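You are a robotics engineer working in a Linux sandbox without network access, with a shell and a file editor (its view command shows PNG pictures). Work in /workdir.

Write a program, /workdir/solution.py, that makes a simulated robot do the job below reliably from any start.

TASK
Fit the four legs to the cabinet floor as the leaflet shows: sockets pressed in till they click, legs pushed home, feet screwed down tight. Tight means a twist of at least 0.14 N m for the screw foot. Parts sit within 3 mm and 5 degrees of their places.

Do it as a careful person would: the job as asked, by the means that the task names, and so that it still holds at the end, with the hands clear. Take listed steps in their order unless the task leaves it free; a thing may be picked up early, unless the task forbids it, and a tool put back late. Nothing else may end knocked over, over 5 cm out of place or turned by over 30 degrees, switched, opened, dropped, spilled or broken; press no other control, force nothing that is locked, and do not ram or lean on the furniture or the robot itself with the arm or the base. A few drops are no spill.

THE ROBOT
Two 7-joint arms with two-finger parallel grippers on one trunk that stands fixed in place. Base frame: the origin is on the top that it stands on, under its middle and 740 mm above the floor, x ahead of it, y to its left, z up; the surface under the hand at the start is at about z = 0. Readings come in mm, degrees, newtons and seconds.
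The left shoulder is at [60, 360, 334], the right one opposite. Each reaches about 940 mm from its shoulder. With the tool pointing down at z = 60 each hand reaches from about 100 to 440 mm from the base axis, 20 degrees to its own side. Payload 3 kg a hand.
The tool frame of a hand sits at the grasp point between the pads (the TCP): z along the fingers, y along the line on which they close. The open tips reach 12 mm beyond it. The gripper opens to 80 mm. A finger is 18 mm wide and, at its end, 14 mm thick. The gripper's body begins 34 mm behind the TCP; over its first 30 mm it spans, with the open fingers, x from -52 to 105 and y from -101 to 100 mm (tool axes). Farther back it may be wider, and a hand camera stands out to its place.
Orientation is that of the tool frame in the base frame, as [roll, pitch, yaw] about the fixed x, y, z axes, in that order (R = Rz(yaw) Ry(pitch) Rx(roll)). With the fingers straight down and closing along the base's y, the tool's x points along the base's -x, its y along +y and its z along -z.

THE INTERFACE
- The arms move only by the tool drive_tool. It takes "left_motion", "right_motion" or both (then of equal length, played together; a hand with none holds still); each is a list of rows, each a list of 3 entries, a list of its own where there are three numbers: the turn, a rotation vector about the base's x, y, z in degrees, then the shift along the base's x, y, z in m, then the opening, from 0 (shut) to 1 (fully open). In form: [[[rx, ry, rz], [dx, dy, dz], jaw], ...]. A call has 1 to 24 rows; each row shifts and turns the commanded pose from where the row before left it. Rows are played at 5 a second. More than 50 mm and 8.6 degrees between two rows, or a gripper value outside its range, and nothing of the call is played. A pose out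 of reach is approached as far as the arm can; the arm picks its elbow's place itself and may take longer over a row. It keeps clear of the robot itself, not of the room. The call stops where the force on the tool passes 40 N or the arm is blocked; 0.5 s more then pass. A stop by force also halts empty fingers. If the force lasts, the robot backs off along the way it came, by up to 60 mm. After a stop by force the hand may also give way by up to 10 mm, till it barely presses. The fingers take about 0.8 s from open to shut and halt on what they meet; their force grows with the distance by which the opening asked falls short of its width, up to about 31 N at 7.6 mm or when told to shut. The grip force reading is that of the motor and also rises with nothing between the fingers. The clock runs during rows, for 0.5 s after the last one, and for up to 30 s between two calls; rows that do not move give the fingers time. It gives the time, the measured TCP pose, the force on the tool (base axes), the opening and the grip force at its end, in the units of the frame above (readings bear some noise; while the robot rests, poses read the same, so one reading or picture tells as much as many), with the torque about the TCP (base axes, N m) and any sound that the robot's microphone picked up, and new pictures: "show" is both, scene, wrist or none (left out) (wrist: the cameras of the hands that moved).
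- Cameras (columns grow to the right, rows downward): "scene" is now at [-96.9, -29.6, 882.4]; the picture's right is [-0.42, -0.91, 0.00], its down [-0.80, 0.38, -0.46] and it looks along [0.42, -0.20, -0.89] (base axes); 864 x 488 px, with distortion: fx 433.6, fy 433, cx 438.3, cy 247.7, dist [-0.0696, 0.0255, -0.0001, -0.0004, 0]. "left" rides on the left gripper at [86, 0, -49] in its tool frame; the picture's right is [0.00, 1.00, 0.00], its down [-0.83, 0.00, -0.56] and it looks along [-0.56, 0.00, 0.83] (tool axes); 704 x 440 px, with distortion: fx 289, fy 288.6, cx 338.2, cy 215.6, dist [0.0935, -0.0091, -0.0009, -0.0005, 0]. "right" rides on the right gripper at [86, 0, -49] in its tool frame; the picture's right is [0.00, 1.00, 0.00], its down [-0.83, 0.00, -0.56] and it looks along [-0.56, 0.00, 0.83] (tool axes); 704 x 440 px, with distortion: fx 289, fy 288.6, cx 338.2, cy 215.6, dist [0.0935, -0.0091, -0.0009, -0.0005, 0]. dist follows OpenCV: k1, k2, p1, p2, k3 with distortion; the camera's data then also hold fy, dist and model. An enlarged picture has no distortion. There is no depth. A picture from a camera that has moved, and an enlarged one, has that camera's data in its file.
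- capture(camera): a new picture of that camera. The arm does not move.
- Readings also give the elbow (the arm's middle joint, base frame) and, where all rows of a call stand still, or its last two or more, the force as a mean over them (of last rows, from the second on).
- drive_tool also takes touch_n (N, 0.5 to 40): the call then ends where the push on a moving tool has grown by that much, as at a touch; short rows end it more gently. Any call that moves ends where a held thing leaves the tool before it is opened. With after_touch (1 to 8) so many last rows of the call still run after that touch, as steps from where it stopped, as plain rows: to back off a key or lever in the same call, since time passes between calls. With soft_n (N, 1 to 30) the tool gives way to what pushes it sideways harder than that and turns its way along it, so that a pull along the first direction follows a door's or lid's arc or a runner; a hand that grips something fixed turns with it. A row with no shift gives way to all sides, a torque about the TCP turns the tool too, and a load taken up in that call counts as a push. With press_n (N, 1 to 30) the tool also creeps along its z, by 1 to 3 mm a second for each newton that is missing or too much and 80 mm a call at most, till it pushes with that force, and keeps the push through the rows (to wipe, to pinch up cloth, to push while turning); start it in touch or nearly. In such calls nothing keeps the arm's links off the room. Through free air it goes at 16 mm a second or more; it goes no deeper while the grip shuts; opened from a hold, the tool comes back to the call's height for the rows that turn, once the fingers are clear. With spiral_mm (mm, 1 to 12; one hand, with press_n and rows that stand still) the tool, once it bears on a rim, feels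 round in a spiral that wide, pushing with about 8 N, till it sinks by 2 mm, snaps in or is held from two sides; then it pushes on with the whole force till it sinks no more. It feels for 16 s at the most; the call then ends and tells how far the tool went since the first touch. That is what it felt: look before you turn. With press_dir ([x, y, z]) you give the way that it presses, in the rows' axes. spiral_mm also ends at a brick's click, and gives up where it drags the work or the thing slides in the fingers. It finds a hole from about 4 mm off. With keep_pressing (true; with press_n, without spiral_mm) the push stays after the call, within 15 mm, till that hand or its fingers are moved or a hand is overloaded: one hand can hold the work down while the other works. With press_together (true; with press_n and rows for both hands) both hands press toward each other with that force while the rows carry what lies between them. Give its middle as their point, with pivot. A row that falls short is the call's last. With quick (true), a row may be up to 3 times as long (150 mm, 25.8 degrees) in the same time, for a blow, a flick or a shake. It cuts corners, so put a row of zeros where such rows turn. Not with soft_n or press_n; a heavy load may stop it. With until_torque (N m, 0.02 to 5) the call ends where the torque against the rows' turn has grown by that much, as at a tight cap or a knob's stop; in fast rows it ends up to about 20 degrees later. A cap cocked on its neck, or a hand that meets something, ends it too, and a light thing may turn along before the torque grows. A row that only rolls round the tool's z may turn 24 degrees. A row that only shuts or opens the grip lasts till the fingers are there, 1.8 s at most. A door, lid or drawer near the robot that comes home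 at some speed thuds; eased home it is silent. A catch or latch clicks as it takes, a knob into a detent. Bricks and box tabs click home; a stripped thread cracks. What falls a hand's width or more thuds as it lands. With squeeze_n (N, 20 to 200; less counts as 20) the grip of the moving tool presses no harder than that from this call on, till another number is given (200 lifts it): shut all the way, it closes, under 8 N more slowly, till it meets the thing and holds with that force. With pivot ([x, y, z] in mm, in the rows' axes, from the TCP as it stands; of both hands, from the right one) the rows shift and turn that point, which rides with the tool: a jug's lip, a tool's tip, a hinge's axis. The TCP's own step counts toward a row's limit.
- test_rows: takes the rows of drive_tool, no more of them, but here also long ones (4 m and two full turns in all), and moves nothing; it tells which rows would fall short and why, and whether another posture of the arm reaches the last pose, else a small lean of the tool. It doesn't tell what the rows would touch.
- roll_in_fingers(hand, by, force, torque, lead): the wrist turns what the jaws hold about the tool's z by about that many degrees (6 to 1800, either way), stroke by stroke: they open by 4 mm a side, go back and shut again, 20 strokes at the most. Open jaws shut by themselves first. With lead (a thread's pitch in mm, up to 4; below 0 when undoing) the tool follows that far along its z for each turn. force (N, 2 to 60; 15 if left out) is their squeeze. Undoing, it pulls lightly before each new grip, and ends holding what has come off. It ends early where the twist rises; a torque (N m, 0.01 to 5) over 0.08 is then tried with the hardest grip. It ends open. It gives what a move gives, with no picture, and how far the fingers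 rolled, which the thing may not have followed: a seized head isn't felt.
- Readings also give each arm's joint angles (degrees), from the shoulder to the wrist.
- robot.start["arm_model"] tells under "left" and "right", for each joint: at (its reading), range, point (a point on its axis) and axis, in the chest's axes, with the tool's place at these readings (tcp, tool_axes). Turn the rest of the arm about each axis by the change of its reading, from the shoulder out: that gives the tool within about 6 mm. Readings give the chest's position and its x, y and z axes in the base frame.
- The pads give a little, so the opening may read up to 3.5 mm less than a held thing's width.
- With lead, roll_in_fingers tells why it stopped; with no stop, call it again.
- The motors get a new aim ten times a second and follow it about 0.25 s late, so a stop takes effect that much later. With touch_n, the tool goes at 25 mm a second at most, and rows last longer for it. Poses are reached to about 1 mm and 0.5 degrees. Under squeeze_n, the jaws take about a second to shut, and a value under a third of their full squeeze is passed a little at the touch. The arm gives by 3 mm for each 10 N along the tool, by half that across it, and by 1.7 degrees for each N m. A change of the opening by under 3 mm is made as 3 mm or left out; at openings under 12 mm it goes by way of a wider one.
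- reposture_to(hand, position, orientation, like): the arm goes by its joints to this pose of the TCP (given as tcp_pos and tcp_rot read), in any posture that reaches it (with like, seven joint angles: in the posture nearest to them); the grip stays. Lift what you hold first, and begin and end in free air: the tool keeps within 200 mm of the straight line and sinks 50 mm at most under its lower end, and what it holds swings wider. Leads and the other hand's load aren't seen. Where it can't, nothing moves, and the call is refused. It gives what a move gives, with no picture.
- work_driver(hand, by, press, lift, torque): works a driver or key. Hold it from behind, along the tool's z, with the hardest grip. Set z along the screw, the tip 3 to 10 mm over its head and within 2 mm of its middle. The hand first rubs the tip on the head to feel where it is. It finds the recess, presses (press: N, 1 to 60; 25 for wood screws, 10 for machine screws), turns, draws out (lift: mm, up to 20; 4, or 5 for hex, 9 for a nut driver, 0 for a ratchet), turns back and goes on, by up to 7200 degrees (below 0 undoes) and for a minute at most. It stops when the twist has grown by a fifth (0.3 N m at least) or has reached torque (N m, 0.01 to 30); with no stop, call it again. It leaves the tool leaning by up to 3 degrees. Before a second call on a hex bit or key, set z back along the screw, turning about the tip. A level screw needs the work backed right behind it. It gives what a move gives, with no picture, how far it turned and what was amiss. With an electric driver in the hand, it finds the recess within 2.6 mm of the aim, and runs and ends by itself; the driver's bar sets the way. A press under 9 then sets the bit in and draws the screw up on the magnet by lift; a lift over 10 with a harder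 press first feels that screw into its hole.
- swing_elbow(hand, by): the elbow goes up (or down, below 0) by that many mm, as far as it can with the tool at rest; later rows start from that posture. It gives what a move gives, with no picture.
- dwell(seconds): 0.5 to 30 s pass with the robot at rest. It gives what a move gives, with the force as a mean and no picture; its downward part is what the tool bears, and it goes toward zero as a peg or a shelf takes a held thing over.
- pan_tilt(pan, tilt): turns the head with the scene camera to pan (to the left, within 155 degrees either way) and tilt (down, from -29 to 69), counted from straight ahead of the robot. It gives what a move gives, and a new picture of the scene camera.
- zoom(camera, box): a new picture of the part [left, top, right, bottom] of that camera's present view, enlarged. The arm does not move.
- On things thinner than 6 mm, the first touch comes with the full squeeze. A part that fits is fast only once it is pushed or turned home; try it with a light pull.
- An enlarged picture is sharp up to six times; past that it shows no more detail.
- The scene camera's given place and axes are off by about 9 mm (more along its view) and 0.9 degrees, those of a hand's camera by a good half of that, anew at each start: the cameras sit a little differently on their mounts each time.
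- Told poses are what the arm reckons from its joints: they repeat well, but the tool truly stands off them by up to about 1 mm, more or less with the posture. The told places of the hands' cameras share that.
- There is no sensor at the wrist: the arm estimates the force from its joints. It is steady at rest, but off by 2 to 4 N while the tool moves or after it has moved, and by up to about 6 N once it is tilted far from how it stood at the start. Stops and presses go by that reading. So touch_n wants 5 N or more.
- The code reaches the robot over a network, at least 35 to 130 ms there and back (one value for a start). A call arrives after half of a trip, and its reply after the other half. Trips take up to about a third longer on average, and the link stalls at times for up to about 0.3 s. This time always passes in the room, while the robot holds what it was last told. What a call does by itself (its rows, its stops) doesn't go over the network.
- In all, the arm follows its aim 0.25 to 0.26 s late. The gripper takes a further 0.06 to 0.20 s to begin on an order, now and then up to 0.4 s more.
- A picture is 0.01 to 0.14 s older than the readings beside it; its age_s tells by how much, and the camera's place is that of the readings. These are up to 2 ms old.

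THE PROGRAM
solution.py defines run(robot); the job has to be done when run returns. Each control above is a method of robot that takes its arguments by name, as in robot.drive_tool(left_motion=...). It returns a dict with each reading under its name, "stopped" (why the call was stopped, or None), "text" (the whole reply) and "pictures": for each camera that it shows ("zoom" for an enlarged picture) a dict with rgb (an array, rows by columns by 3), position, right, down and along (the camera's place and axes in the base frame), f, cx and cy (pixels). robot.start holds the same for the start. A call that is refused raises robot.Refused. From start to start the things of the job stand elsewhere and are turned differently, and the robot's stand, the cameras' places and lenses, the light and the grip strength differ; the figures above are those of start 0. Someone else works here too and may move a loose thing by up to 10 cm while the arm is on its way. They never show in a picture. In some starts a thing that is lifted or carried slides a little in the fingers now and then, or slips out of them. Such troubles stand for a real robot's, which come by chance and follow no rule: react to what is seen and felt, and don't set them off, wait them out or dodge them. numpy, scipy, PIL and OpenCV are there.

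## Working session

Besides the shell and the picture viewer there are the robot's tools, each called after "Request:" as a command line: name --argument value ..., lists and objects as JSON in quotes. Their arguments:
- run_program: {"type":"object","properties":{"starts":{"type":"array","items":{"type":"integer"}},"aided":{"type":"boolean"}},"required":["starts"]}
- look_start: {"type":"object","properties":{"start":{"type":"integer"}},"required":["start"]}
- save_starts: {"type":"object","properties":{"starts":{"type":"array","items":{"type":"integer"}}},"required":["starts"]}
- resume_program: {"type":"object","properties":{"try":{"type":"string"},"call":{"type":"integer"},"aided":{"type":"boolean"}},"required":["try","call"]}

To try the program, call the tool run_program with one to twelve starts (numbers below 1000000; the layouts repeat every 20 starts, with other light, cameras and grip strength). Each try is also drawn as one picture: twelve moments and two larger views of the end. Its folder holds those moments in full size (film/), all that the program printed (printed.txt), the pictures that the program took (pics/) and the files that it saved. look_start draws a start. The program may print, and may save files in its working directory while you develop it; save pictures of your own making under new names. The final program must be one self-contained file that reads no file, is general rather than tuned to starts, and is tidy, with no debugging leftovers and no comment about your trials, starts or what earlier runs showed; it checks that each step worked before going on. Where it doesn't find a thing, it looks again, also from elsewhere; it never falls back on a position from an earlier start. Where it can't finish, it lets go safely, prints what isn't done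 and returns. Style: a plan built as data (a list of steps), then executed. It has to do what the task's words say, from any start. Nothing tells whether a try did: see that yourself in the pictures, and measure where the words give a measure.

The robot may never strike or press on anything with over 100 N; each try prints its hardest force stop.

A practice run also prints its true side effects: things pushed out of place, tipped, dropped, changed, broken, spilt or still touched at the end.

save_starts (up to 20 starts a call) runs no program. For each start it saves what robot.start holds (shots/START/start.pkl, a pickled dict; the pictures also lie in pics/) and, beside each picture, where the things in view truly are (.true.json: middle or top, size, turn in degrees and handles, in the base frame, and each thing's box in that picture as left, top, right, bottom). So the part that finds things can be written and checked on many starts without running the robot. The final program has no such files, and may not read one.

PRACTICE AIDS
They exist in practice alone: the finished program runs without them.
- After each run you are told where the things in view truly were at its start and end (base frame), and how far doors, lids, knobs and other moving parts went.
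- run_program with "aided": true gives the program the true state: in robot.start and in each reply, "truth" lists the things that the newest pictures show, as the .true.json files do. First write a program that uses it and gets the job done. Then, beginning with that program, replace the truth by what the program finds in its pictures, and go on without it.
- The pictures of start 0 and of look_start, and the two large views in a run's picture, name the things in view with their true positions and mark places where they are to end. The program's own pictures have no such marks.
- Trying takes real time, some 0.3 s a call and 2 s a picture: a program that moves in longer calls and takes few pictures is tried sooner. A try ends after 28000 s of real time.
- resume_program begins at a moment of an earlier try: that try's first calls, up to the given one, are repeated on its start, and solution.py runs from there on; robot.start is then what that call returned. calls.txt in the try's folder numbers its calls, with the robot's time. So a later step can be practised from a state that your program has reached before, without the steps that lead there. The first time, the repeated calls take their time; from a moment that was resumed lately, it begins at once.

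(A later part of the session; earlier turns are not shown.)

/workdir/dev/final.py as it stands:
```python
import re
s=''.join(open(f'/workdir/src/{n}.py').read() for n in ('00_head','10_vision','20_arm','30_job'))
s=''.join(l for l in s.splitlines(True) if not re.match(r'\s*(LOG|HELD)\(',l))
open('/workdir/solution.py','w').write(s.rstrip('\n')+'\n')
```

```bash
cd /workdir && python3 dev/final.py && wc -l solution.py && cat solution.py
```

```text
930 solution.py
"""Fit four legs to a cabinet floor: press in the sockets, push the legs home, screw the feet tight.

Lengths are in mm, angles in degrees, places in the robot's base frame.
"""
from collections import namedtuple
from contextlib import suppress
from itertools import permutations

import cv2
import numpy as np
from scipy.optimize import least_squares
from scipy.spatial.transform import Rotation as Rot

# ---------------------------------------------------------------- the kit
# shape: groups of (radius, height over the top) rings whose hull is an outline in a picture
# spot: (radius, height over the top) of the dark spot by which the part is first noticed
# stored, fitted, carried: heights over the cabinet floor of the top (of the TCP when carried)
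# grip: depth of the fingertips under the top; entry, home: how deep it goes in without and with its push
Part = namedtuple('Part', 'name shape spot width length grip stored fitted carried entry home push')
HOLE = Part('hole', [[(7.3, 0)]], (7.3, 0), *[0] * 9)
SOCKET = Part('socket', [[(26.5, -26), (26.5, -21), (20, 0)]], (25, -16), 40, 37, 18.5, 31, 26, 120, 2.5, 11, 30)
LEG = Part('leg', [[(14, 0)], [(10.2, 0)]], (9.5, 0), 28, 75, 26, 68, 81, 157, 20, 20, 25)
FOOT = Part('foot', [[(22.4, -13), (22.4, 0)]], (23, -6), 45, 32, 13, 20, 96, 155, 5, 5, 0)
FALLEN = LEG._replace(shape=[[(14, 37.5), (14, -37.5)]])     # a leg on its side: its middle stands for its top
PARTS = (SOCKET, LEG, FOOT)
BENEATH = {'socket': HOLE, 'leg': SOCKET, 'foot': LEG}
CORNERS = {'near left': (-70, 130), 'far left': (70, 130), 'near right': (-70, -130), 'far right': (70, -130)}
FLOOR_THICKNESS = 31.0                       # the cabinet floor together with the board under it
THREAD_PITCH, THREAD_LENGTH = 2.0, 12.5
FIRM_TWIST, AIMED_TWIST = 0.25, 0.42         # N m: the 0.14 asked for, plus what the arms may misjudge

# ---------------------------------------------------------------- the robot
UP = np.array([0.0, 0.0, 1.0])
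ATTEMPTS = 3
STROKE = 264.0                               # the wrist's turn in one grip
FITTED_BY = {'left': ('near left', 'near right'), 'right': ('far left', 'far right')}
TIP_REACH, FINGER_HALF_WIDTH = 12.0, 9.0
WRIST, WRIST_REACH = np.array([88.0, 0.0, -207.0]), (228.0, 695.0)
CAMERA_PLACE, CAMERA_AXIS = np.array([86.0, 0.0, -49.0]), np.array([-0.563, 0.0, 0.826])
PRESS_GIVE = 0.39                            # mm a newton by which a press leaves the aim beyond the tool
PARKING = {'left': ([350.0, 380.0, 360.0], 0, [-5, -50, 0, 157, 0, 73, -4]),
           'right': ([280.0, -640.0, 380.0], -45, [25, -73, -51, 141, -49, 99, 40])}
# To tighten, the corner's own arm holds the leg with its fingers level on this heading ...
HEADINGS = {'near left': -105, 'far left': -95, 'near right': 100, 'far right': 90}
# ... in this posture; the other hand is turned by this much against it, in a posture that keeps the arms apart.
TIGHTENING = {'left': ([41, 8, -5, 148, 106, 79, 22], 225, [33, -25, 5, 160, 30, 45, -110]),
              'right': ([0, 14, -43, 145, 41, 109, 8], 160, [38, 42, 38, 92, -23, 35, -20])}

Sighting = namedtuple('Sighting', 'part top axis share')


class Failed(Exception):
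    """A step did not work."""


class OutOfReach(Failed):
    """A move could not be made, and nothing has moved."""


def unit(vector):
    return vector / (np.linalg.norm(vector) + 1e-12)


def heading(vector):
    return np.degrees(np.arctan2(vector[1], vector[0]))


# ---------------------------------------------------------------- seeing

class View:
    """One picture with its camera; `mount` corrects the camera's place and turn in its own axes."""

    def __init__(self, picture, mount=np.zeros(6)):
        self.picture = picture
        self.rgb = picture['rgb'].astype(np.float32)
        self.remount(mount)

    def remount(self, mount):
        told = np.array([self.picture[k] for k in ('right', 'down', 'along')], float).T
        self.eye = self.picture['position'] + told @ mount[:3]
        self.axes = told @ Rot.from_rotvec(mount[3:], degrees=True).as_matrix()

    def project(self, points):
        p, c = self.picture, (points - self.eye) @ self.axes
        depth = np.maximum(c[..., 2], 1.0)
        x, y = np.clip(c[..., 0] / depth, -1.8, 1.8), np.clip(c[..., 1] / depth, -1.8, 1.8)
        k1, k2, p1, p2, k3 = p['dist']
        r2 = x * x + y * y
        gain = 1 + r2 * (k1 + r2 * (k2 + r2 * k3))
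        u = x * gain + 2 * p1 * x * y + p2 * (r2 + 2 * x * x)
        v = y * gain + p1 * (r2 + 2 * y * y) + 2 * p2 * x * y
        return np.stack([p['f'] * u + p['cx'], p['fy'] * v + p['cy']], -1)

    def sample(self, pixels):
        """Colours at a 2-D array of pixel places, NaN outside the picture."""
        return cv2.remap(self.rgb, pixels.astype(np.float32), None, cv2.INTER_LINEAR,
                         borderMode=cv2.BORDER_CONSTANT, borderValue=(np.nan,) * 3)

    def scale(self, point):
        """Pixels per millimetre at a point."""
        return self.picture['f'] / np.linalg.norm(point - self.eye)


def dark_spots(view, centre, reach, radius, most=14):
    """Middles of dark round spots of about that radius on the level of `centre`, best first."""
    step = radius / 5
    ticks = np.arange(-reach - 2 * radius, reach + 2 * radius, step)
    grid = centre + np.stack([*np.meshgrid(ticks, ticks), np.zeros((len(ticks),) * 2)], -1)
    light = cv2.GaussianBlur(np.log(view.sample(view.project(grid))[..., 0] + 20), (3, 3), 0)

    def ring(cells, count):
        return np.array([np.roll(light, (round(cells * np.sin(a)), round(cells * np.cos(a))), (0, 1))
                         for a in np.arange(count) * 2 * np.pi / count])

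    score = np.nan_to_num(np.sort(ring(7, 12), 0)[3:9].mean(0) - np.maximum(ring(3, 8).mean(0), light))
    score[np.linalg.norm(grid - centre, axis=-1) > reach] = 0
    peaks = (score > 0.2) & (score == cv2.dilate(score, np.ones((9, 9))))
    return list(grid[peaks][np.argsort(-score[peaks])[:most]])


def circle(axis):
    """48 points on the unit circle round an axis."""
    u = unit(np.cross(axis, np.eye(3)[np.argmin(np.abs(axis))]))
    angles = np.arange(48)[:, None] * np.pi / 24
    return np.cos(angles) * u + np.sin(angles) * np.cross(axis, u)


def outline(view, shape, top, axis):
    """Points of a round part's outline (as offsets from `top`) and their outward normals in the picture."""
    offsets, normals = [], []
    for rings in shape:
        points = np.concatenate([radius * circle(axis) + height * axis for radius, height in rings])
        pixels = view.project(top + points)
        hull = cv2.convexHull(pixels.astype(np.float32), returnPoints=False).ravel()
        for a, b in zip(hull, np.roll(hull, 1)):
            if abs(rings[a // 48][0] - rings[b // 48][0]) > 3:
                continue
            along = pixels[b] - pixels[a]
            normal = unit(np.array([along[1], -along[0]]))
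            normal *= np.sign(normal @ (pixels[a] - pixels.mean(0)))
            count = max(1, int(np.linalg.norm(points[b] - points[a]) / 3))
            for share in (np.arange(count) + 0.5) / count:
                offsets.append(points[a] + share * (points[b] - points[a]))
                normals.append(normal)
    return np.array(offsets), np.array(normals)


def edges(view, pixels, normals, width):
    """For each pixel, the distance along its normal to the clearest edge, and that edge's strength."""
    ticks = np.arange(-width - 2, width + 2.1, 0.5)
    colours = view.sample(pixels[:, None] + ticks[:, None] * normals[:, None])
    slope = np.nan_to_num(np.linalg.norm(colours[:, 6:] - colours[:, :-6], axis=-1))
    before, middle, after = slope[:, :-2], slope[:, 1:-1], slope[:, 2:]
    strength = middle * (middle >= np.maximum(before, after)) / np.sqrt(np.nan_to_num(colours[:, 4:-4].mean(-1)) + 20)
    ticks = ticks[4:-4]
    gap = ticks + np.clip((after - before) / np.maximum(2 * middle - before - after, 1e-3), -1, 1) / 4
    best = np.arange(len(pixels)), (strength * (1 - 0.4 * (ticks / width) ** 2)).argmax(1)
    return gap[best], strength[best]


def fit(views, part, top, slack, freedom=2, axis=UP):
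    """Lay a part's outline on the edges in some pictures, from a guess that is up to `slack` mm off.

    A `freedom` of 2 lets the part slide on its level, 3 also rise, 6 also turn.
    The sighting tells the share of the outline that was found.
    """
    moves = np.diag([1, 1, 1, 0.025, 0.025, 0.025])[:freedom]
    width = max(2.0, slack * views[0].scale(top))
    for window in np.maximum(2.5, width * np.array([1, 0.7, 0.45, 0.3, 0.15, 0])):
        rows = []
        for view in views:
            offsets, normals = outline(view, part.shape, top, axis)
            pixels = view.project(top + offsets)
            moved = [view.project(top + offsets + move[:3] + np.cross(move[3:], offsets)) for move in moves]
            rows.append(np.vstack([*edges(view, pixels, normals, window), np.sum((moved - pixels) * normals, -1)]))
        gap, strength, *slopes = np.hstack(rows)
        slopes = np.column_stack(slopes + [np.ones(len(gap))])
        damping = np.diag([0.05] * freedom + [5.0])
        miss = gap
        for spread in (window, window / 2, window / 4):
            weighted = slopes.T * np.minimum(strength / 3, 1) / (1 + (miss / spread) ** 2)
            change = np.linalg.solve(weighted @ slopes + damping, weighted @ gap)
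            miss = gap - slopes @ change
        shift, spin = np.split(change[:-1] @ moves, 2)
        top, axis = top + shift, Rot.from_rotvec(spin).apply(axis)
    found = (np.abs(miss) < 1.0) & (strength > 1.5)
    return Sighting(part, top, axis, found.mean())


def clearest(sightings):
    return max(sightings, key=lambda seen: seen.share)


def distinct(sightings, gap):
    """The sightings, clearest first, without those that lie within `gap` of a clearer one."""
    kept = []
    for seen in sorted(sightings, key=lambda s: -s.share):
        if all(np.linalg.norm((seen.top - other.top)[:2]) > gap for other in kept):
            kept.append(seen)
    return kept


def search(view, part, near, reach, least=0.62, most=14):
    """Upright parts of one kind with their tops within `reach` of `near` and on its level, clearest first."""
    radius, height = part.spot
    guesses = [spot - height * UP for spot in dark_spots(view, near + height * UP, reach, radius, most)]
    sightings = [fit([view], part, guess, 0.4 * radius) for guess in guesses]
    return distinct([seen for seen in sightings if seen.share >= least], radius)


def sight(view, part, near, reach=12, least=0.62):
    """The top of an upright part that should be at about that place, or None."""
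    seen = fit([view], part, near, 3.0)
    if seen.share < 0.8:
        around = [fit([view], part, near + gap * way, 3.0) for gap in (4, 8) for way in circle(UP)[::4]]
        seen = clearest([seen] + around + search(view, part, near, reach, least))
    return seen.top if seen.share >= least else None


def grey_bars(view, centre, reach, most=5):
    """Middles and directions of grey bars of a leg's size on the level of `centre`, best first."""
    ticks = np.arange(-reach - 40, reach + 40, 2.0)
    grid = centre + np.stack([*np.meshgrid(ticks, ticks), np.zeros((len(ticks),) * 2)], -1)
    colours = view.sample(view.project(grid)) + 12
    greyness = np.log(colours[..., 2] / colours[..., 0])
    greyness = np.nan_to_num(greyness, nan=np.nanmedian(greyness))
    cells = np.arange(-40, 41, 2) + 1j * np.arange(-40, 41, 2)[:, None]
    headings, scores = np.exp(1j * np.pi * np.arange(18) / 18), []
    for heading in headings:
        along, across = (cells / heading).real, (cells / heading).imag
        strips = [(np.abs(along - a) < length) & (np.abs(across - b) < width)
                  for a, b, length, width in ((-17, 0, 17, 10), (17, 0, 17, 10), (0, -20, 34, 4), (0, 20, 34, 4))]
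        means = [cv2.filter2D(greyness, -1, strip / strip.sum()) for strip in strips]
        scores.append(np.minimum(*means[:2]) - np.maximum(*means[2:]))
    score, best = np.max(scores, 0), headings[np.argmax(scores, 0)]
    peaks = (score > 0.12) & (score == cv2.dilate(score, np.ones((21, 21)))) & (np.abs(grid - centre).max(-1) < reach)
    order = np.argsort(-score[peaks])[:most]
    return [(spot, np.array([h.real, h.imag, 0])) for spot, h in zip(grid[peaks][order], best[peaks][order])]


def fit_fallen(views, middle, axis):
    """A leg that lies near that place, by fits from guesses all round the best one so far."""
    best = Sighting(FALLEN, middle, axis, 0.0)
    nudges = ((0, 0, 0), (12, 0, 0), (-12, 0, 0), (0, 10, 0), (0, -14, 0), (0, 0, 0.35), (0, 0, -0.35))
    for _ in range(3):
        fits = [fit(views, FALLEN, best.top + slide * best.axis + rise * UP, 6.0, 6, unit(best.axis + slope * UP))
                for slide, rise, slope in nudges]
        best = clearest([best] + fits)
    return best


def toward_bore(views, leg):
    """The direction of a lying leg's top: of its two ends, the one that is darker inside its rim."""
    def lightness(outward):
        end = leg.top + outward * LEG.length / 2
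        view = max(views, key=lambda v: unit(v.eye - end) @ outward)
        inside, rim = view.sample(view.project(end + np.array([5 * circle(outward), 12 * circle(outward)]))).mean(-1)
        return np.median(inside) / np.median(rim)

    return min((leg.axis, -leg.axis), key=lightness)


def hole_pattern(spots, tolerance):
    """The four holes of the cabinet floor, by corner, if at least three of the spots make up their pattern."""
    plan = np.array(list(CORNERS.values())) @ [1, 1j]
    seen = np.array([spot.top[:2] @ [1, 1j] for spot in spots])
    best, best_score = None, 2.0
    for (a, b), (i, j) in ((ab, ij) for ab in permutations(range(len(seen)), 2) for ij in ((0, 3), (1, 2))):
        spin = (seen[b] - seen[a]) / (plan[j] - plan[i])
        if abs(abs(spin) - 1) < 0.05 and spin.real > 0:
            holes = seen[a] + spin * (plan - plan[i])
            gaps = np.abs(holes[:, None] - seen).min(1)
            score = np.sum((1 - gaps / tolerance / 2)[gaps < tolerance])
            if score > best_score:
                best, best_score = holes, score
    return best is not None and {name: np.array([h.real, h.imag, spots[0].top[2]]) for name, h in zip(CORNERS, best)}


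def solve_mount(sightings, holes):
    """The camera's true seat on the hand, and the holes, from (view, corner, pixel) sightings."""
    names = list(holes)
    guess = np.array([holes[name] for name in names])

    def unpack(x):
        return dict(zip(names, guess + np.column_stack([x[6:].reshape(4, 2), np.zeros(4)])))

    def misses(x):
        places, rows = unpack(x), [x[:3] / 6, x[3:6] / 0.5, x[6:] / 50]
        for view, name, pixel in sightings:
            view.remount(x[:6])
            rows.append((view.project(places[name]) - pixel) / np.hypot(0.3, 0.4 * view.scale(places[name])))
        return np.concatenate(rows)

    x = least_squares(misses, np.zeros(14), loss='soft_l1').x
< truncated lines 297-628 >
..., 0, 1]), tilt,
                         (arm.pos, turn))
        arm.rise(self.level(part.carried))

    def carry(self, arm, corner):
        """Bring the held part over a corner; gives the pose in which its tip would meet the mouth there."""
        part, tilt = self.held.part, self.held.tilt
        below = BENEATH[part.name]
        seat = self.top_at(corner, below)
        for roll in (-60, -90, 0, 60) if tilt > 15 else (0, -60, -90, 60):
            turn = tool_turn(arm.bearing(seat) + roll * arm.sign, tilt)
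            pointing = turn.apply(UP)
            over = seat + pointing * (part.carried - below.fitted) / pointing[2]
            if arm.reaches([(over, turn), (self.top_at(corner, part) - 15 * UP, turn)]):
                break
        else:
            raise Failed(f'the {arm.side} arm cannot reach the {corner} corner')
        arm.move(over, turn)
        mouth = sight(arm.look(), below, seat)
        if not arm.grips(part):
            raise Failed(f'the {part.name} slipped out of the fingers')
        if mouth is None:
            raise Failed(f'the {corner} {below.name} is not seen')
        self.holes[corner] = mouth - below.fitted * UP
        return mouth - turn.apply(self.held.top - part.length * self.held.axis), turn

    def insert(self, arm, corner):
        part = self.held.part
        meeting, turn = self.carry(arm, corner)

        def depth():
            return meeting[2] - arm.pos[2]

        def lower(start):
            arm.move(start, turn, step=30.0, within=0.7)
            arm.touch_down(meeting[2] - part.entry - 8)

        # The part may have slid in the fingers: a touch on the rim beside the mouth tells where its tip is.
        lower(meeting + turn.apply([0, 8, 0]) + part.grip * UP)
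        meeting[2] = arm.pos[2]
        arm.move(arm.pos + 6 * UP, turn)
        lower(meeting + 6 * UP)
        clicked = False
        for force, options in ((10, {}), (max(part.push, 10), {'spiral_mm': 6})):
            if depth() < part.entry - 1.5:
                clicked = arm.press(force, [arm.row()] * 6, **options)
        if not (clicked or part.entry - 2 < depth() < part.home + 5):
            raise Failed(f'the {part.name} does not go into the {corner} {BENEATH[part.name].name}')
        if part.push:
            clicked |= arm.press(part.push, [arm.row()] * 8)
        if not (clicked or depth() > part.home - 2):
            raise Failed(f'the {corner} {part.name} does not go home')
        arm.set_jaws(part.width + 14)
        self.held, self.uppermost[corner] = None, part

    def set_down(self, pos, turn):
        """Lower the carried part to about that pose, till it touches, and let go."""
        arm, part = self.held.arm, self.held.part
        arm.move(np.array([*pos[:2], arm.pos[2]]), turn)
        arm.move(pos + 30 * UP, turn, step=30.0, within=1.0)
        if not (arm.grips(part) and arm.touch_down(pos[2] - 12)):
            raise Failed(f'the {part.name} is not felt to touch down')
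        arm.set_jaws(part.width + 16)
        self.held = None
        arm.back_off(55)

    def push_home(self, arm, part, corner, excess):
        """Take a part that stands too high again, and press it down."""
        _, pos, turn = arm.stance(self.top_at(corner, part) + (excess + TIP_REACH - part.grip) * UP, roll=60 * arm.sign)
        arm.jaw = (part.width + 20) / 80
        arm.move(pos + 45 * UP, turn)
        arm.move(pos, turn, step=15.0, within=1.5)
        arm.set_jaws(0)
        arm.press(30, [arm.row()] * 10)
        arm.set_jaws(part.width + 14)

    def fit_part(self, side, part, corner):
        arm = self.take_turn(side)
        if self.uppermost[corner] is not part:
            if not self.held:
                self.pick(arm, part)
            self.insert(arm, corner)
        excess = self.height_over_seat(arm, part, corner)
        if part is not FOOT and excess > 3.0:
            self.push_home(arm, part, corner, excess)
            if self.height_over_seat(arm, part, corner) > 3.5:
                raise Failed(f'the {corner} {part.name} does not go home')

    # ------------------------------------------------------------ screwing

    def run_down(self, side, corner):
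        """Spin a foot down its thread in long strokes, pressing so that the leg does not turn along."""
        arm = self.take_turn(side)
        thread = np.clip(self.height_over_seat(arm, FOOT, corner) + 1, 0, THREAD_LENGTH)
        seated = self.top_at(corner, FOOT) + (TIP_REACH - FOOT.grip) * UP
        yaw = arm.bearing(seated)
        start = yaw + STROKE / 2 - 48 * arm.sign
        arm.jaw = (FOOT.width + 14) / 80
        arm.move(seated + (thread + 25) * UP, tool_turn(yaw))
        for _ in range(int(np.ceil(thread / THREAD_PITCH * 360 / STROKE + 0.3))):
            arm.jaw = (FOOT.width + 14) / 80
            pos = seated + thread * UP
            arm.drive([arm.row()] + arm.rows_to(pos, step=15.0) + arm.rows_round(start - yaw))
            if np.linalg.norm(arm.pos - pos) > 1.5:
                arm.move(pos)
            arm.jaw = 0.0
            arm.press(15, [arm.row()] * 2 + arm.rows_round(-STROKE))
            if not arm.grips(FOOT):
                raise Failed(f'the {corner} foot is not in the fingers')
            yaw = start - STROKE
            thread = max(0.0, thread - THREAD_PITCH * STROKE / 360)
        arm.set_jaws(FOOT.width + 14)
        arm.drive(arm.rows_to(seated + 35 * UP) + arm.rows_round(arm.bearing(seated) - yaw))
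        if self.height_over_seat(arm, FOOT, corner) > 4.5:
            raise Failed(f'the {corner} foot has not gone down its thread')

    def hold_leg(self, arm, corner):
        """Grip a fitted leg from the side, between its socket and its foot."""
        turn = tool_turn(HEADINGS[corner] + 180, 84)
        ahead = unit(turn.apply(UP) * [1, 1, 0])
        top, waist = self.top_at(corner, FOOT), self.holes[corner] + 57 * UP
        arm.reposture(waist - 65 * ahead + 150 * UP, turn, TIGHTENING[arm.side][0])
        arm.jaw = (LEG.width + 20) / 80
        arm.move(waist - 55 * ahead + 15 * UP, turn, step=30.0)
        seen = sight(arm.look(), FOOT, top, least=0.5)
        if seen is not None:
            waist = waist + seen - top
        arm.move(waist - 30 * ahead, turn, step=15.0, within=1.0)
        arm.move(waist - ahead, turn, step=10.0, within=1.5)
        arm.set_jaws(0)
        if not arm.grips(LEG):
            raise Failed(f'the {corner} leg is not in the fingers')

    def twist_foot(self, screwer, holder):
        """Twist the foot in small steps till it resists; gives the twist that went away as the fingers let go."""
        def twist():
            return (screwer.read('torque')[2] - holder.read('torque')[2]) / 2

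        screwer.set_jaws(0)
        if not screwer.grips(FOOT):
            raise Failed('the foot is not in the fingers')
        rest = twist()
        for _ in range(24):
            screwer.drive([screwer.row(turn=-1.5 * UP)])
            if twist() - rest > AIMED_TWIST:
                break
        loaded = twist()
        screwer.set_jaws(FOOT.width + 16)
        return loaded - twist()

    def tighten(self, side, corner):
        """One hand holds the leg while the other twists the foot from above, till two twists running are firm."""
        holder = self.arms[side]
        screwer = self.other(holder)
        self.clear_hands()
        self.hold_leg(holder, corner)
        _, offset, like = TIGHTENING[side]
        turn, top = tool_turn(HEADINGS[corner] + offset, -20), self.top_at(corner, FOOT)
        pointing = turn.apply(UP)
        screwer.reposture(top - 100 * pointing, turn, like)
        seen = sight(screwer.look(), FOOT, top, least=0.5)
        pos = (top if seen is None else seen) + UP
        screwer.jaw = (FOOT.width + 16) / 80
        screwer.move(pos - 30 * pointing, turn)
        twists = [0.0]
        while min(twists[-2:]) < FIRM_TWIST:
            if len(twists) > 10:
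                raise Failed(f'the {corner} foot does not get tight')
            screwer.move(pos, turn, step=15.0, within=1.2)
            twists.append(self.twist_foot(screwer, holder))
        screwer.back_off(90)
        holder.set_jaws(LEG.width + 20)
        holder.back_off(55)
        self.clear_hands()

    def inspect(self, side, corner):
        """Look at a finished leg once more: its foot has to stand straight over the hole, at the right height."""
        arm = self.take_turn(side)
        self.travel(arm, *arm.viewpoint(self.top_at(corner, FOOT), 170))
        if self.height_over_seat(arm, FOOT, corner) > 4.5:
            raise Failed(f'the {corner} leg stands too high')

    # ------------------------------------------------------------ a leg that has fallen over

    def find_fallen(self, arm, spots, distance):
        """A leg that lies about level near one of these spots, and three pictures of it from that distance."""
        for spot in spots:
            overview = self.look_at(arm, spot, 310, tilt=20)
            for middle, axis in grey_bars(overview, spot + 17 * UP, 148):
                if fit_fallen([overview], middle, axis).share < 0.62:
                    continue
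                with suppress(OutOfReach):
                    views = [self.look_at(arm, middle, distance, roll=roll) for roll in (-90, 0, 90)]
                    leg = fit_fallen(views, middle, axis)
                    if leg.share > 0.69 and abs(leg.axis[2]) < 0.35:
                        return leg, views
        raise Failed('no loose leg is in sight, standing or lying')

    def pick_fallen(self, arm, points, turn):
        """Take a lying leg across its axis, at the first of these points where the fingers get down beside it."""
        arm.jaw = (LEG.width + 14) / 80
        self.travel(arm, points[0] + 80 * UP, turn)
        for point in points:
            pos = point - 3 * turn.apply(UP)
            arm.move(pos + 70 * UP, turn, within=1.0)
            arm.touch_down(pos[2])
            if arm.pos[2] < pos[2] + 6:
                arm.set_jaws(0)
                if not arm.grips(LEG):
                    break
                self.held = Hold(arm, FALLEN, None, None, None, (arm.pos, turn))
                return arm.rise(self.level(175))
            arm.rise(pos[2] + 70)
        raise Failed('the fallen leg is not in the fingers')

    def lay_out(self, arm):
        """Fetch a fallen leg and lay it amid the floor, where there is room to take it from either end."""
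        leg, _ = self.find_fallen(arm, [self.spot(0, arm.sign * out) for out in (300, 100, -100)], 300)
        ahead = self.spot(1, 0) - self.middle
        # The hand leans back, and has its camera on the robot's side, to keep off what stands behind the kit.
        axis = leg.axis * np.sign(leg.axis @ (self.middle - self.spot(1, -0.3 * arm.sign)))
        lean = 0.18 * ahead - UP
        pointing = unit(lean - (lean @ axis) * axis)
        turn = Rot.from_matrix(np.column_stack([axis, np.cross(pointing, axis), pointing]))
        self.pick_fallen(arm, [leg.top + shift * axis for shift in (8, 24, -20)], turn)
        self.set_down(self.spot(45, 0) + 17 * UP, tool_turn(heading(ahead)))

    def stand_up(self, arm, place):
        """Take the laid-out leg near its top, and stand it on the floor with the hand almost level."""
        leg, views = self.find_fallen(arm, [self.spot(45, 0)], 210)
        upward = toward_bore(views, leg)
        self.pick_fallen(arm, [leg.top + 17 * upward], tool_turn(heading(-upward), -15))
        turn = tool_turn(80, 75)
        arm.park()
        arm.reposture(place + 210 * UP, turn, TIGHTENING[arm.side][0])
        self.set_down(place + 54 * UP - 5 * turn.apply(UP), turn)
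        self.clear(arm)

    # ------------------------------------------------------------ when a step fails

    def withdraw(self):
        """Let go of all but a carried part, and bring the hands out of the work, the upper one first."""
        if self.held and not self.held.arm.grips(self.held.part):
            self.held = None
        if not self.held:
            self.stock = {side: {part.name: [] for part in PARTS} for side in self.arms}
        for arm in self.upper_first():
            with suppress(Failed):
                if self.held and self.held.arm is arm:
                    arm.rise(self.level(175))
                elif not arm.parked:
                    arm.set_jaws(np.clip(arm.read('width') + 16, 44, 80))
                    if arm.pos[2] < self.level(150):
                        arm.back_off(55)
                    self.clear(arm)

    def attempt(self, step):
        """Run a step, again if it fails; tells whether it got done."""
        for attempts_left in reversed(range(ATTEMPTS)):
            try:
                step.action(self, *step.arguments)
                return True
            except Failed as trouble:
                print(f'Trying to {step.title}: {trouble}.')
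                self.withdraw()
            if self.held and (self.held.part is FALLEN or not attempts_left):
                with suppress(Failed):
                    self.set_down(*self.held.origin)
                self.held = None
                self.withdraw()
        return False


# ---------------------------------------------------------------- the plan

Step = namedtuple('Step', 'title corner action arguments')   # all depends on a step that has no corner


def make_plan():
    plan = [Step('clear the view', None, Job.clear_view, ()),
            Step('find the cabinet floor', None, Job.find_floor, ()),
            Step('feel the height of the floor', None, Job.feel_floor, ('left',))]
    plan += [Step(f'calibrate the {side} camera', None, Job.calibrate, (side,)) for side in ('left', 'right')]
    for part, verb, sides in ((SOCKET, 'press in', ('right', 'left')), (LEG, 'push home', ('left', 'right')),
                              (FOOT, 'set on', ('right', 'left'))):
        for side, corner in ((side, corner) for side in sides for corner in FITTED_BY[side]):
            plan.append(Step(f'{verb} the {corner} {part.name}', corner, Job.fit_part, (side, part, corner)))
            if part is FOOT:
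                plan.append(Step(f'screw down the {corner} foot', corner, Job.run_down, (side, corner)))
    plan += [Step(f'tighten the {corner} foot', corner, Job.tighten, (corner.split()[1], corner)) for corner in CORNERS]
    plan += [Step(f'check the {corner} leg', corner, Job.inspect, (side, corner))
             for side in ('left', 'right') for corner in FITTED_BY[side]]
    return plan


def run(robot):
    job, given_up = Job(robot), set()
    for step in make_plan():
        if given_up & {None, step.corner} or not job.attempt(step):
            given_up.add(step.corner)
            print(f'Not done: {step.title}.')
    if not job.attempt(Step('bring the hands clear', None, Job.clear_hands, ())):
        print('Not done: bring the hands clear.')
    elif not given_up:
        print('All four legs are fitted and their feet are tight.')
```

```bash
cd /workdir && for f in runs/027*/log.txt; do echo == $f; grep -n "^# sight" $f | head -40; done | head -150
```

```text
== runs/027_start52/log.txt
52:# sight socket [ 215.9 -480.6   61.9] [ 215.8 -480.6   61.9] 1.0
62:# sight hole [390.7 -95.6  30.9] [390.4 -95.6  30.9] 1.0
83:# sight socket [ 216.  -575.4   61.9] [ 215.9 -575.5   61.9] 1.0
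93:# sight hole [ 390.7 -355.5   30.9] [ 390.5 -355.5   30.9] 1.0
122:# sight socket [215.2 123.9  61.9] [214.4 124.6  61.9] 0.98
132:# sight hole [250.7 -95.6  30.9] [249.6 -95.6  30.9] 1.0
153:# sight socket [321.6 123.6  61.9] [324.1 122.3  61.9] 0.52
158:# sight socket [215.2  29.3  61.9] [214.7  29.2  61.9] 0.98
168:# sight hole [ 250.6 -355.5   30.9] [ 249.5 -355.3   30.9] 1.0
190:# sight leg [425.2 124.   98.9] [425.  123.8  98.9] 0.97
199:# sight socket [249.5 -95.2  56.9] [249.5 -96.3  56.9] 0.96
222:# sight leg [425.3  28.7  98.9] [424.9  29.   98.9] 0.97
232:# sight socket [ 249.  -356.2   56.9] [ 249.7 -356.7   56.9] 1.0
256:# sight leg [ 425.9 -480.4   98.9] [ 426.1 -480.7   98.9] 0.93
265:# sight socket [390.9 -95.2  56.9] [390.2 -96.9  56.9] 1.0
285:# sight leg [ 425.9 -575.5   98.9] [ 426.  -575.6   98.9] 0.98
294:# sight socket [ 390.6 -355.7   56.9] [ 390.4 -356.5   56.9] 1.0
315:# sight foot [ 320.7 -480.6   50.9] [ 320.9 -480.5   50.9] 0.91
325:# sight leg [390.5 -96.5 111.9] [390.5 -96.2 111.9] 0.94
382:# sight foot [ 320.8 -575.4   50.9] [ 320.7 -575.4   50.9] 0.86
392:# sight leg [ 390.4 -356.5  111.9] [ 391.3 -355.8  111.9] 0.82
449:# sight foot [320.  124.   50.9] [319.7 124.4  50.9] 0.84
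458:# sight leg [248.8 -95.9 111.9] [250.  -96.  111.9] 0.96
511:# sight foot [320.   29.2  50.9] [319.7  29.9  50.9] 0.82
521:# sight leg [ 248.9 -356.4  111.9] [ 250.5 -356.6  111.9] 0.93
578:# sight foot [249.8 -96.2 126.9] [249.7 -97.9 126.9] 0.8
585:# sight foot [249.8 -96.2 126.9] [249.2 -96.7 126.9] 0.68
637:# sight foot [390.5 -96.1 126.9] [389.8 -97.4 126.9] 0.77
645:# sight foot [390.5 -96.1 126.9] [390.2 -95.9 126.9] 0.8
721:# sight foot [ 250.3 -356.6  126.9] [ 251.7 -357.   126.9] 0.75
728:# sight foot [ 250.3 -356.6  126.9] [ 250.  -357.6  126.9] 0.79
792:# sight foot [ 390.7 -355.5  126.9] [ 391.6 -356.3  126.9] 0.79
800:# sight foot [ 390.7 -355.5  126.9] [ 390.2 -356.9  126.9] 0.77
== runs/027_start53/log.txt
52:# sight socket [ 216.1 -480.5   62.4] [ 216.3 -480.4   62.4] 1.0
62:# sight hole [390.8 -95.5  31.4] [390.4 -95.3  31.4] 1.0
83:# sight socket [ 216.1 -575.4   62.4] [ 216.2 -575.2   62.4] 1.0
93:# sight hole [ 391.  -355.3   31.4] [ 391.  -355.    31.4] 1.0
118:# sight socket [216.2 124.5  62.4] [216.3 124.6  62.4] 1.0
128:# sight hole [251.  -95.4  31.4] [251.2 -95.1  31.4] 1.0
152:# sight socket [322.5 124.9  62.4] [318.2 128.9  62.4] 0.54
157:# sight socket [216.6  29.7  62.4] [216.4  29.5  62.4] 0.98
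167:# sight hole [ 251.  -355.3   31.4] [ 252.  -355.3   31.4] 1.0
190:# sight leg [426.2 125.3  99.4] [426.9 125.   99.4] 0.96
199:# sight socket [250.7 -95.7  57.4] [250.8 -95.8  57.4] 0.98
220:# sight leg [426.6  30.2  99.4] [426.9  29.8  99.4] 0.97
230:# sight socket [ 251.5 -355.5   57.4] [ 251.4 -355.6   57.4] 1.0
251:# sight leg [ 426.1 -480.4   99.4] [ 426.  -480.2   99.4] 0.97
260:# sight socket [390.2 -95.2  57.4] [389.1 -95.9  57.4] 1.0
280:# sight leg [ 426.1 -575.4   99.4] [ 426.4 -575.    99.4] 0.95
289:# sight socket [ 391.  -354.7   57.4] [ 390.3 -355.4   57.4] 1.0
309:# sight foot [ 320.9 -480.6   51.4] [ 321.  -480.3   51.4] 0.98
319:# sight leg [388.2 -96.3 112.4] [389.6 -95.2 112.4] 0.9
374:# sight foot [ 320.9 -575.4   51.4] [ 321.  -575.2   51.4] 0.89
383:# sight leg [ 390.4 -355.1  112.4] [ 391.2 -354.8  112.4] 0.83
437:# sight foot [320.9 125.   51.4] [321.7 125.1  51.4] 0.8
446:# sight leg [249.8 -95.6 112.4] [250.9 -95.4 112.4] 0.96
502:# sight foot [321.4  30.2  51.4] [321.8  30.   51.4] 0.86
512:# sight leg [ 251.5 -355.5  112.4] [ 252.6 -356.1  112.4] 0.89
569:# sight foot [251.2 -95.3 127.4] [251.  -94.9 127.4] 0.79
575:# sight foot [251.2 -95.3 127.4] [249.6 -96.3 127.4] 0.73
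623:# sight foot [389.2 -94.8 127.4] [390.3 -93.9 127.4] 0.8
629:# sight foot [389.2 -94.8 127.4] [388.2 -94.7 127.4] 0.79
681:# sight foot [ 252.7 -355.7  127.4] [ 252.3 -356.7  127.4] 0.79
687:# sight foot [ 252.7 -355.7  127.4] [ 253.3 -356.8  127.4] 0.71
741:# sight foot [ 391.  -355.   127.4] [ 392.3 -355.9  127.4] 0.8
747:# sight foot [ 391.  -355.   127.4] [ 393.2 -354.9  127.4] 0.84
== runs/027_start54/log.txt
52:# sight socket [ 216.  -480.8   62.2] [ 216.5 -481.    62.2] 1.0
62:# sight hole [391.3 -95.1  31.2] [391.1 -95.3  31.2] 1.0
85:# sight socket [ 216.  -575.9   62.2] [ 216.6 -575.9   62.2] 1.0
95:# sight hole [ 391.6 -355.5   31.2] [ 391.5 -355.1   31.2] 1.0
122:# sight socket [216.1 124.3  62.2] [216.1 124.5  62.2] 1.0
132:# sight hole [251.  -95.1  31.2] [251.2 -95.6  31.2] 1.0
153:# sight socket [216.3  29.7  62.2] [216.1  29.4  62.2] 0.98
163:# sight hole [ 251.1 -355.6   31.2] [ 251.2 -355.4   31.2] 1.0
186:# sight leg [426.2 124.4  99.2] [426.3 124.1  99.2] 0.98
195:# sight socket [251.3 -95.1  57.2] [251.7 -95.   57.2] 0.94
216:# sight leg [426.1  29.4  99.2] [426.2  29.2  99.2] 0.98
226:# sight socket [ 251.2 -355.    57.2] [ 251.6 -355.3   57.2] 1.0
251:# sight leg [ 426.6 -480.5   99.2] [ 426.9 -480.8   99.2] 0.99
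260:# sight socket [391.  -95.   57.2] [391.2 -95.3  57.2] 1.0
282:# sight leg [ 426.5 -575.8   99.2] [ 427.2 -575.7   99.2] 0.94
291:# sight socket [ 391.4 -355.3   57.2] [ 391.6 -355.4   57.2] 1.0
311:# sight foot [ 320.9 -480.7   51.2] [ 321.7 -480.7   51.2] 0.93
321:# sight leg [390.3 -95.8 112.2] [391.5 -94.8 112.2] 0.86
374:# sight foot [ 321.1 -575.7   51.2] [ 321.7 -575.5   51.2] 0.84
383:# sight leg [ 390.6 -355.3  112.2] [ 392.7 -355.   112.2] 0.84
440:# sight foot [320.8 124.6  51.2] [321.2 124.4  51.2] 0.86
449:# sight leg [251.4 -94.9 112.2] [252.6 -95.7 112.2] 0.94
504:# sight foot [320.9  29.9  51.2] [321.2  29.7  51.2] 0.86
514:# sight leg [ 251.7 -354.7  112.2] [ 253.1 -355.8  112.2] 0.91
573:# sight foot [252.7 -95.3 127.2] [252.7 -96.9 127.2] 0.78
579:# sight foot [252.7 -95.3 127.2] [252.2 -95.9 127.2] 0.73
629:# sight foot [391.8 -94.9 127.2] [393.  -96.  127.2] 0.8
635:# sight foot [391.8 -94.9 127.2] [393.3 -95.3 127.2] 0.8
689:# sight foot [ 253.1 -356.1  127.2] [ 253.7 -356.2  127.2] 0.79
695:# sight foot [ 253.1 -356.1  127.2] [ 253.6 -356.3  127.2] 0.77
747:# sight foot [ 391.9 -354.7  127.2] [ 393.9 -355.5  127.2] 0.77
753:# sight foot [ 391.9 -354.7  127.2] [ 394.4 -356.4  127.2] 0.79
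== runs/027_start55/log.txt
52:# sight socket [ 266.3 -481.    62.6] [ 266.4 -480.9   62.6] 1.0
62:# sight hole [441.1 -96.   31.6] [440.7 -95.5  31.6] 1.0
86:# sight socket [ 266.4 -575.8   62.6] [ 266.2 -576.    62.6] 1.0
96:# sight hole [ 441.3 -355.7   31.6] [ 441.5 -356.    31.6] 1.0
122:# sight socket [266.6 123.   62.6] [266.2 123.4  62.6] 1.0
131:# sight hole [301.3 -96.3  31.6] [301.8 -96.6  31.6] 1.0
155:# sight socket [266.6  28.5  62.6] [266.3  28.2  62.6] 0.98
164:# sight hole [ 301.5 -356.    31.6] [ 301.3 -356.1   31.6] 1.0
187:# sight leg [476.4 122.9  99.6] [476.8 123.2  99.6] 0.97
196:# sight socket [302.2 -96.5  57.6] [302.7 -96.6  57.6] 0.98
217:# sight leg [476.3  28.   99.6] [476.6  28.4  99.6] 0.97
226:# sight socket [ 301.2 -356.    57.6] [ 301.1 -356.2   57.6] 1.0
247:# sight leg [ 476.2 -480.7   99.6] [ 476.8 -480.8   99.6] 0.99
256:# sight socket [441.7 -95.6  57.6] [441.9 -96.5  57.6] 1.0
276:# sight leg [ 476.3 -575.8   99.6] [ 476.7 -575.8   99.6] 0.94
285:# sight socket [ 441.7 -356.    57.6] [ 441.2 -356.3   57.6] 1.0
305:# sight foot [ 371.  -481.    51.6] [ 371.1 -480.9   51.6] 0.91
314:# sight leg [442.1 -96.4 112.6] [442.1 -96.3 112.6] 0.84
371:# sight foot [ 371.2 -575.7   51.6] [ 371.4 -575.4   51.6] 0.89
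380:# sight leg [ 440.2 -356.4  112.6] [ 442.1 -356.3  112.6] 0.83
435:# sight foot [371.4 123.1  51.6] [371.6 123.5  51.6] 0.91
444:# sight leg [301.6 -95.4 112.6] [303.3 -96.2 112.6] 0.95
497:# sight foot [371.3  28.5  51.6] [371.8  28.4  51.6] 0.82
506:# sight leg [ 300.5 -355.2  112.6] [ 302.7 -356.8  112.6] 0.91
565:# sight foot [303.4 -96.5 127.6] [304.  -97.1 127.6] 0.8
571:# sight foot [303.4 -96.5 127.6] [304.  -97.2 127.6] 0.75
623:# sight foot [442.8 -95.8 127.6] [443.8 -97.3 127.6] 0.82
630:# sight foot [442.8 -95.8 127.6] [444.3 -96.4 127.6] 0.77
682:# sight foot [ 302.7 -356.4  127.6] [ 303.6 -357.7  127.6] 0.8
688:# sight foot [ 302.7 -356.4  127.6] [ 304.  -357.7  127.6] 0.84
750:# sight foot [ 442.  -355.9  127.6] [ 443.3 -357.4  127.6] 0.8
756:# sight foot [ 442.  -355.9  127.6] [ 444.1 -357.2  127.6] 0.8
== runs/027_start56/log.txt
51:# sight socket [ 215.9 -481.6   62.1] [ 216.  -481.1   62.1] 1.0
61:# sight hole [390.6 -96.   31.1] [390.9 -95.9  31.1] 1.0
83:# sight socket [ 216.2 -576.5   62.1] [ 216.  -575.8   62.1] 1.0
93:# sight hole [ 390.9 -355.8   31.1] [ 390.8 -356.2   31.1] 1.0
119:# sight socket [215.2 123.8  62.1] [215.7 124.4  62.1] 0.98
129:# sight hole [250.5 -96.2  31.1] [250.8 -95.8  31.1] 1.0
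150:# sight socket [321.6 123.9  62.1] [316.9 128.6  62.1] 0.58
155:# sight socket [215.5  29.   62.1] [215.6  29.2  62.1] 0.98
165:# sight hole [ 251.  -356.1   31.1] [ 250.3 -355.8   31.1] 1.0
187:# sight leg [425.2 124.2  99.1] [425.6 123.8  99.1] 0.96
196:# sight socket [250.3 -95.7  57.1] [250.7 -96.   57.1] 1.0
216:# sight leg [425.4  29.2  99.1] [425.6  28.8  99.1] 0.98
226:# sight socket [ 250.3 -356.3   57.1] [ 250.4 -356.3   57.1] 1.0
249:# sight leg [ 425.7 -480.8   99.1] [ 426.3 -481.3   99.1] 0.95
258:# sight socket [390.9 -96.   57.1] [390.7 -97.1  57.1] 1.0
```

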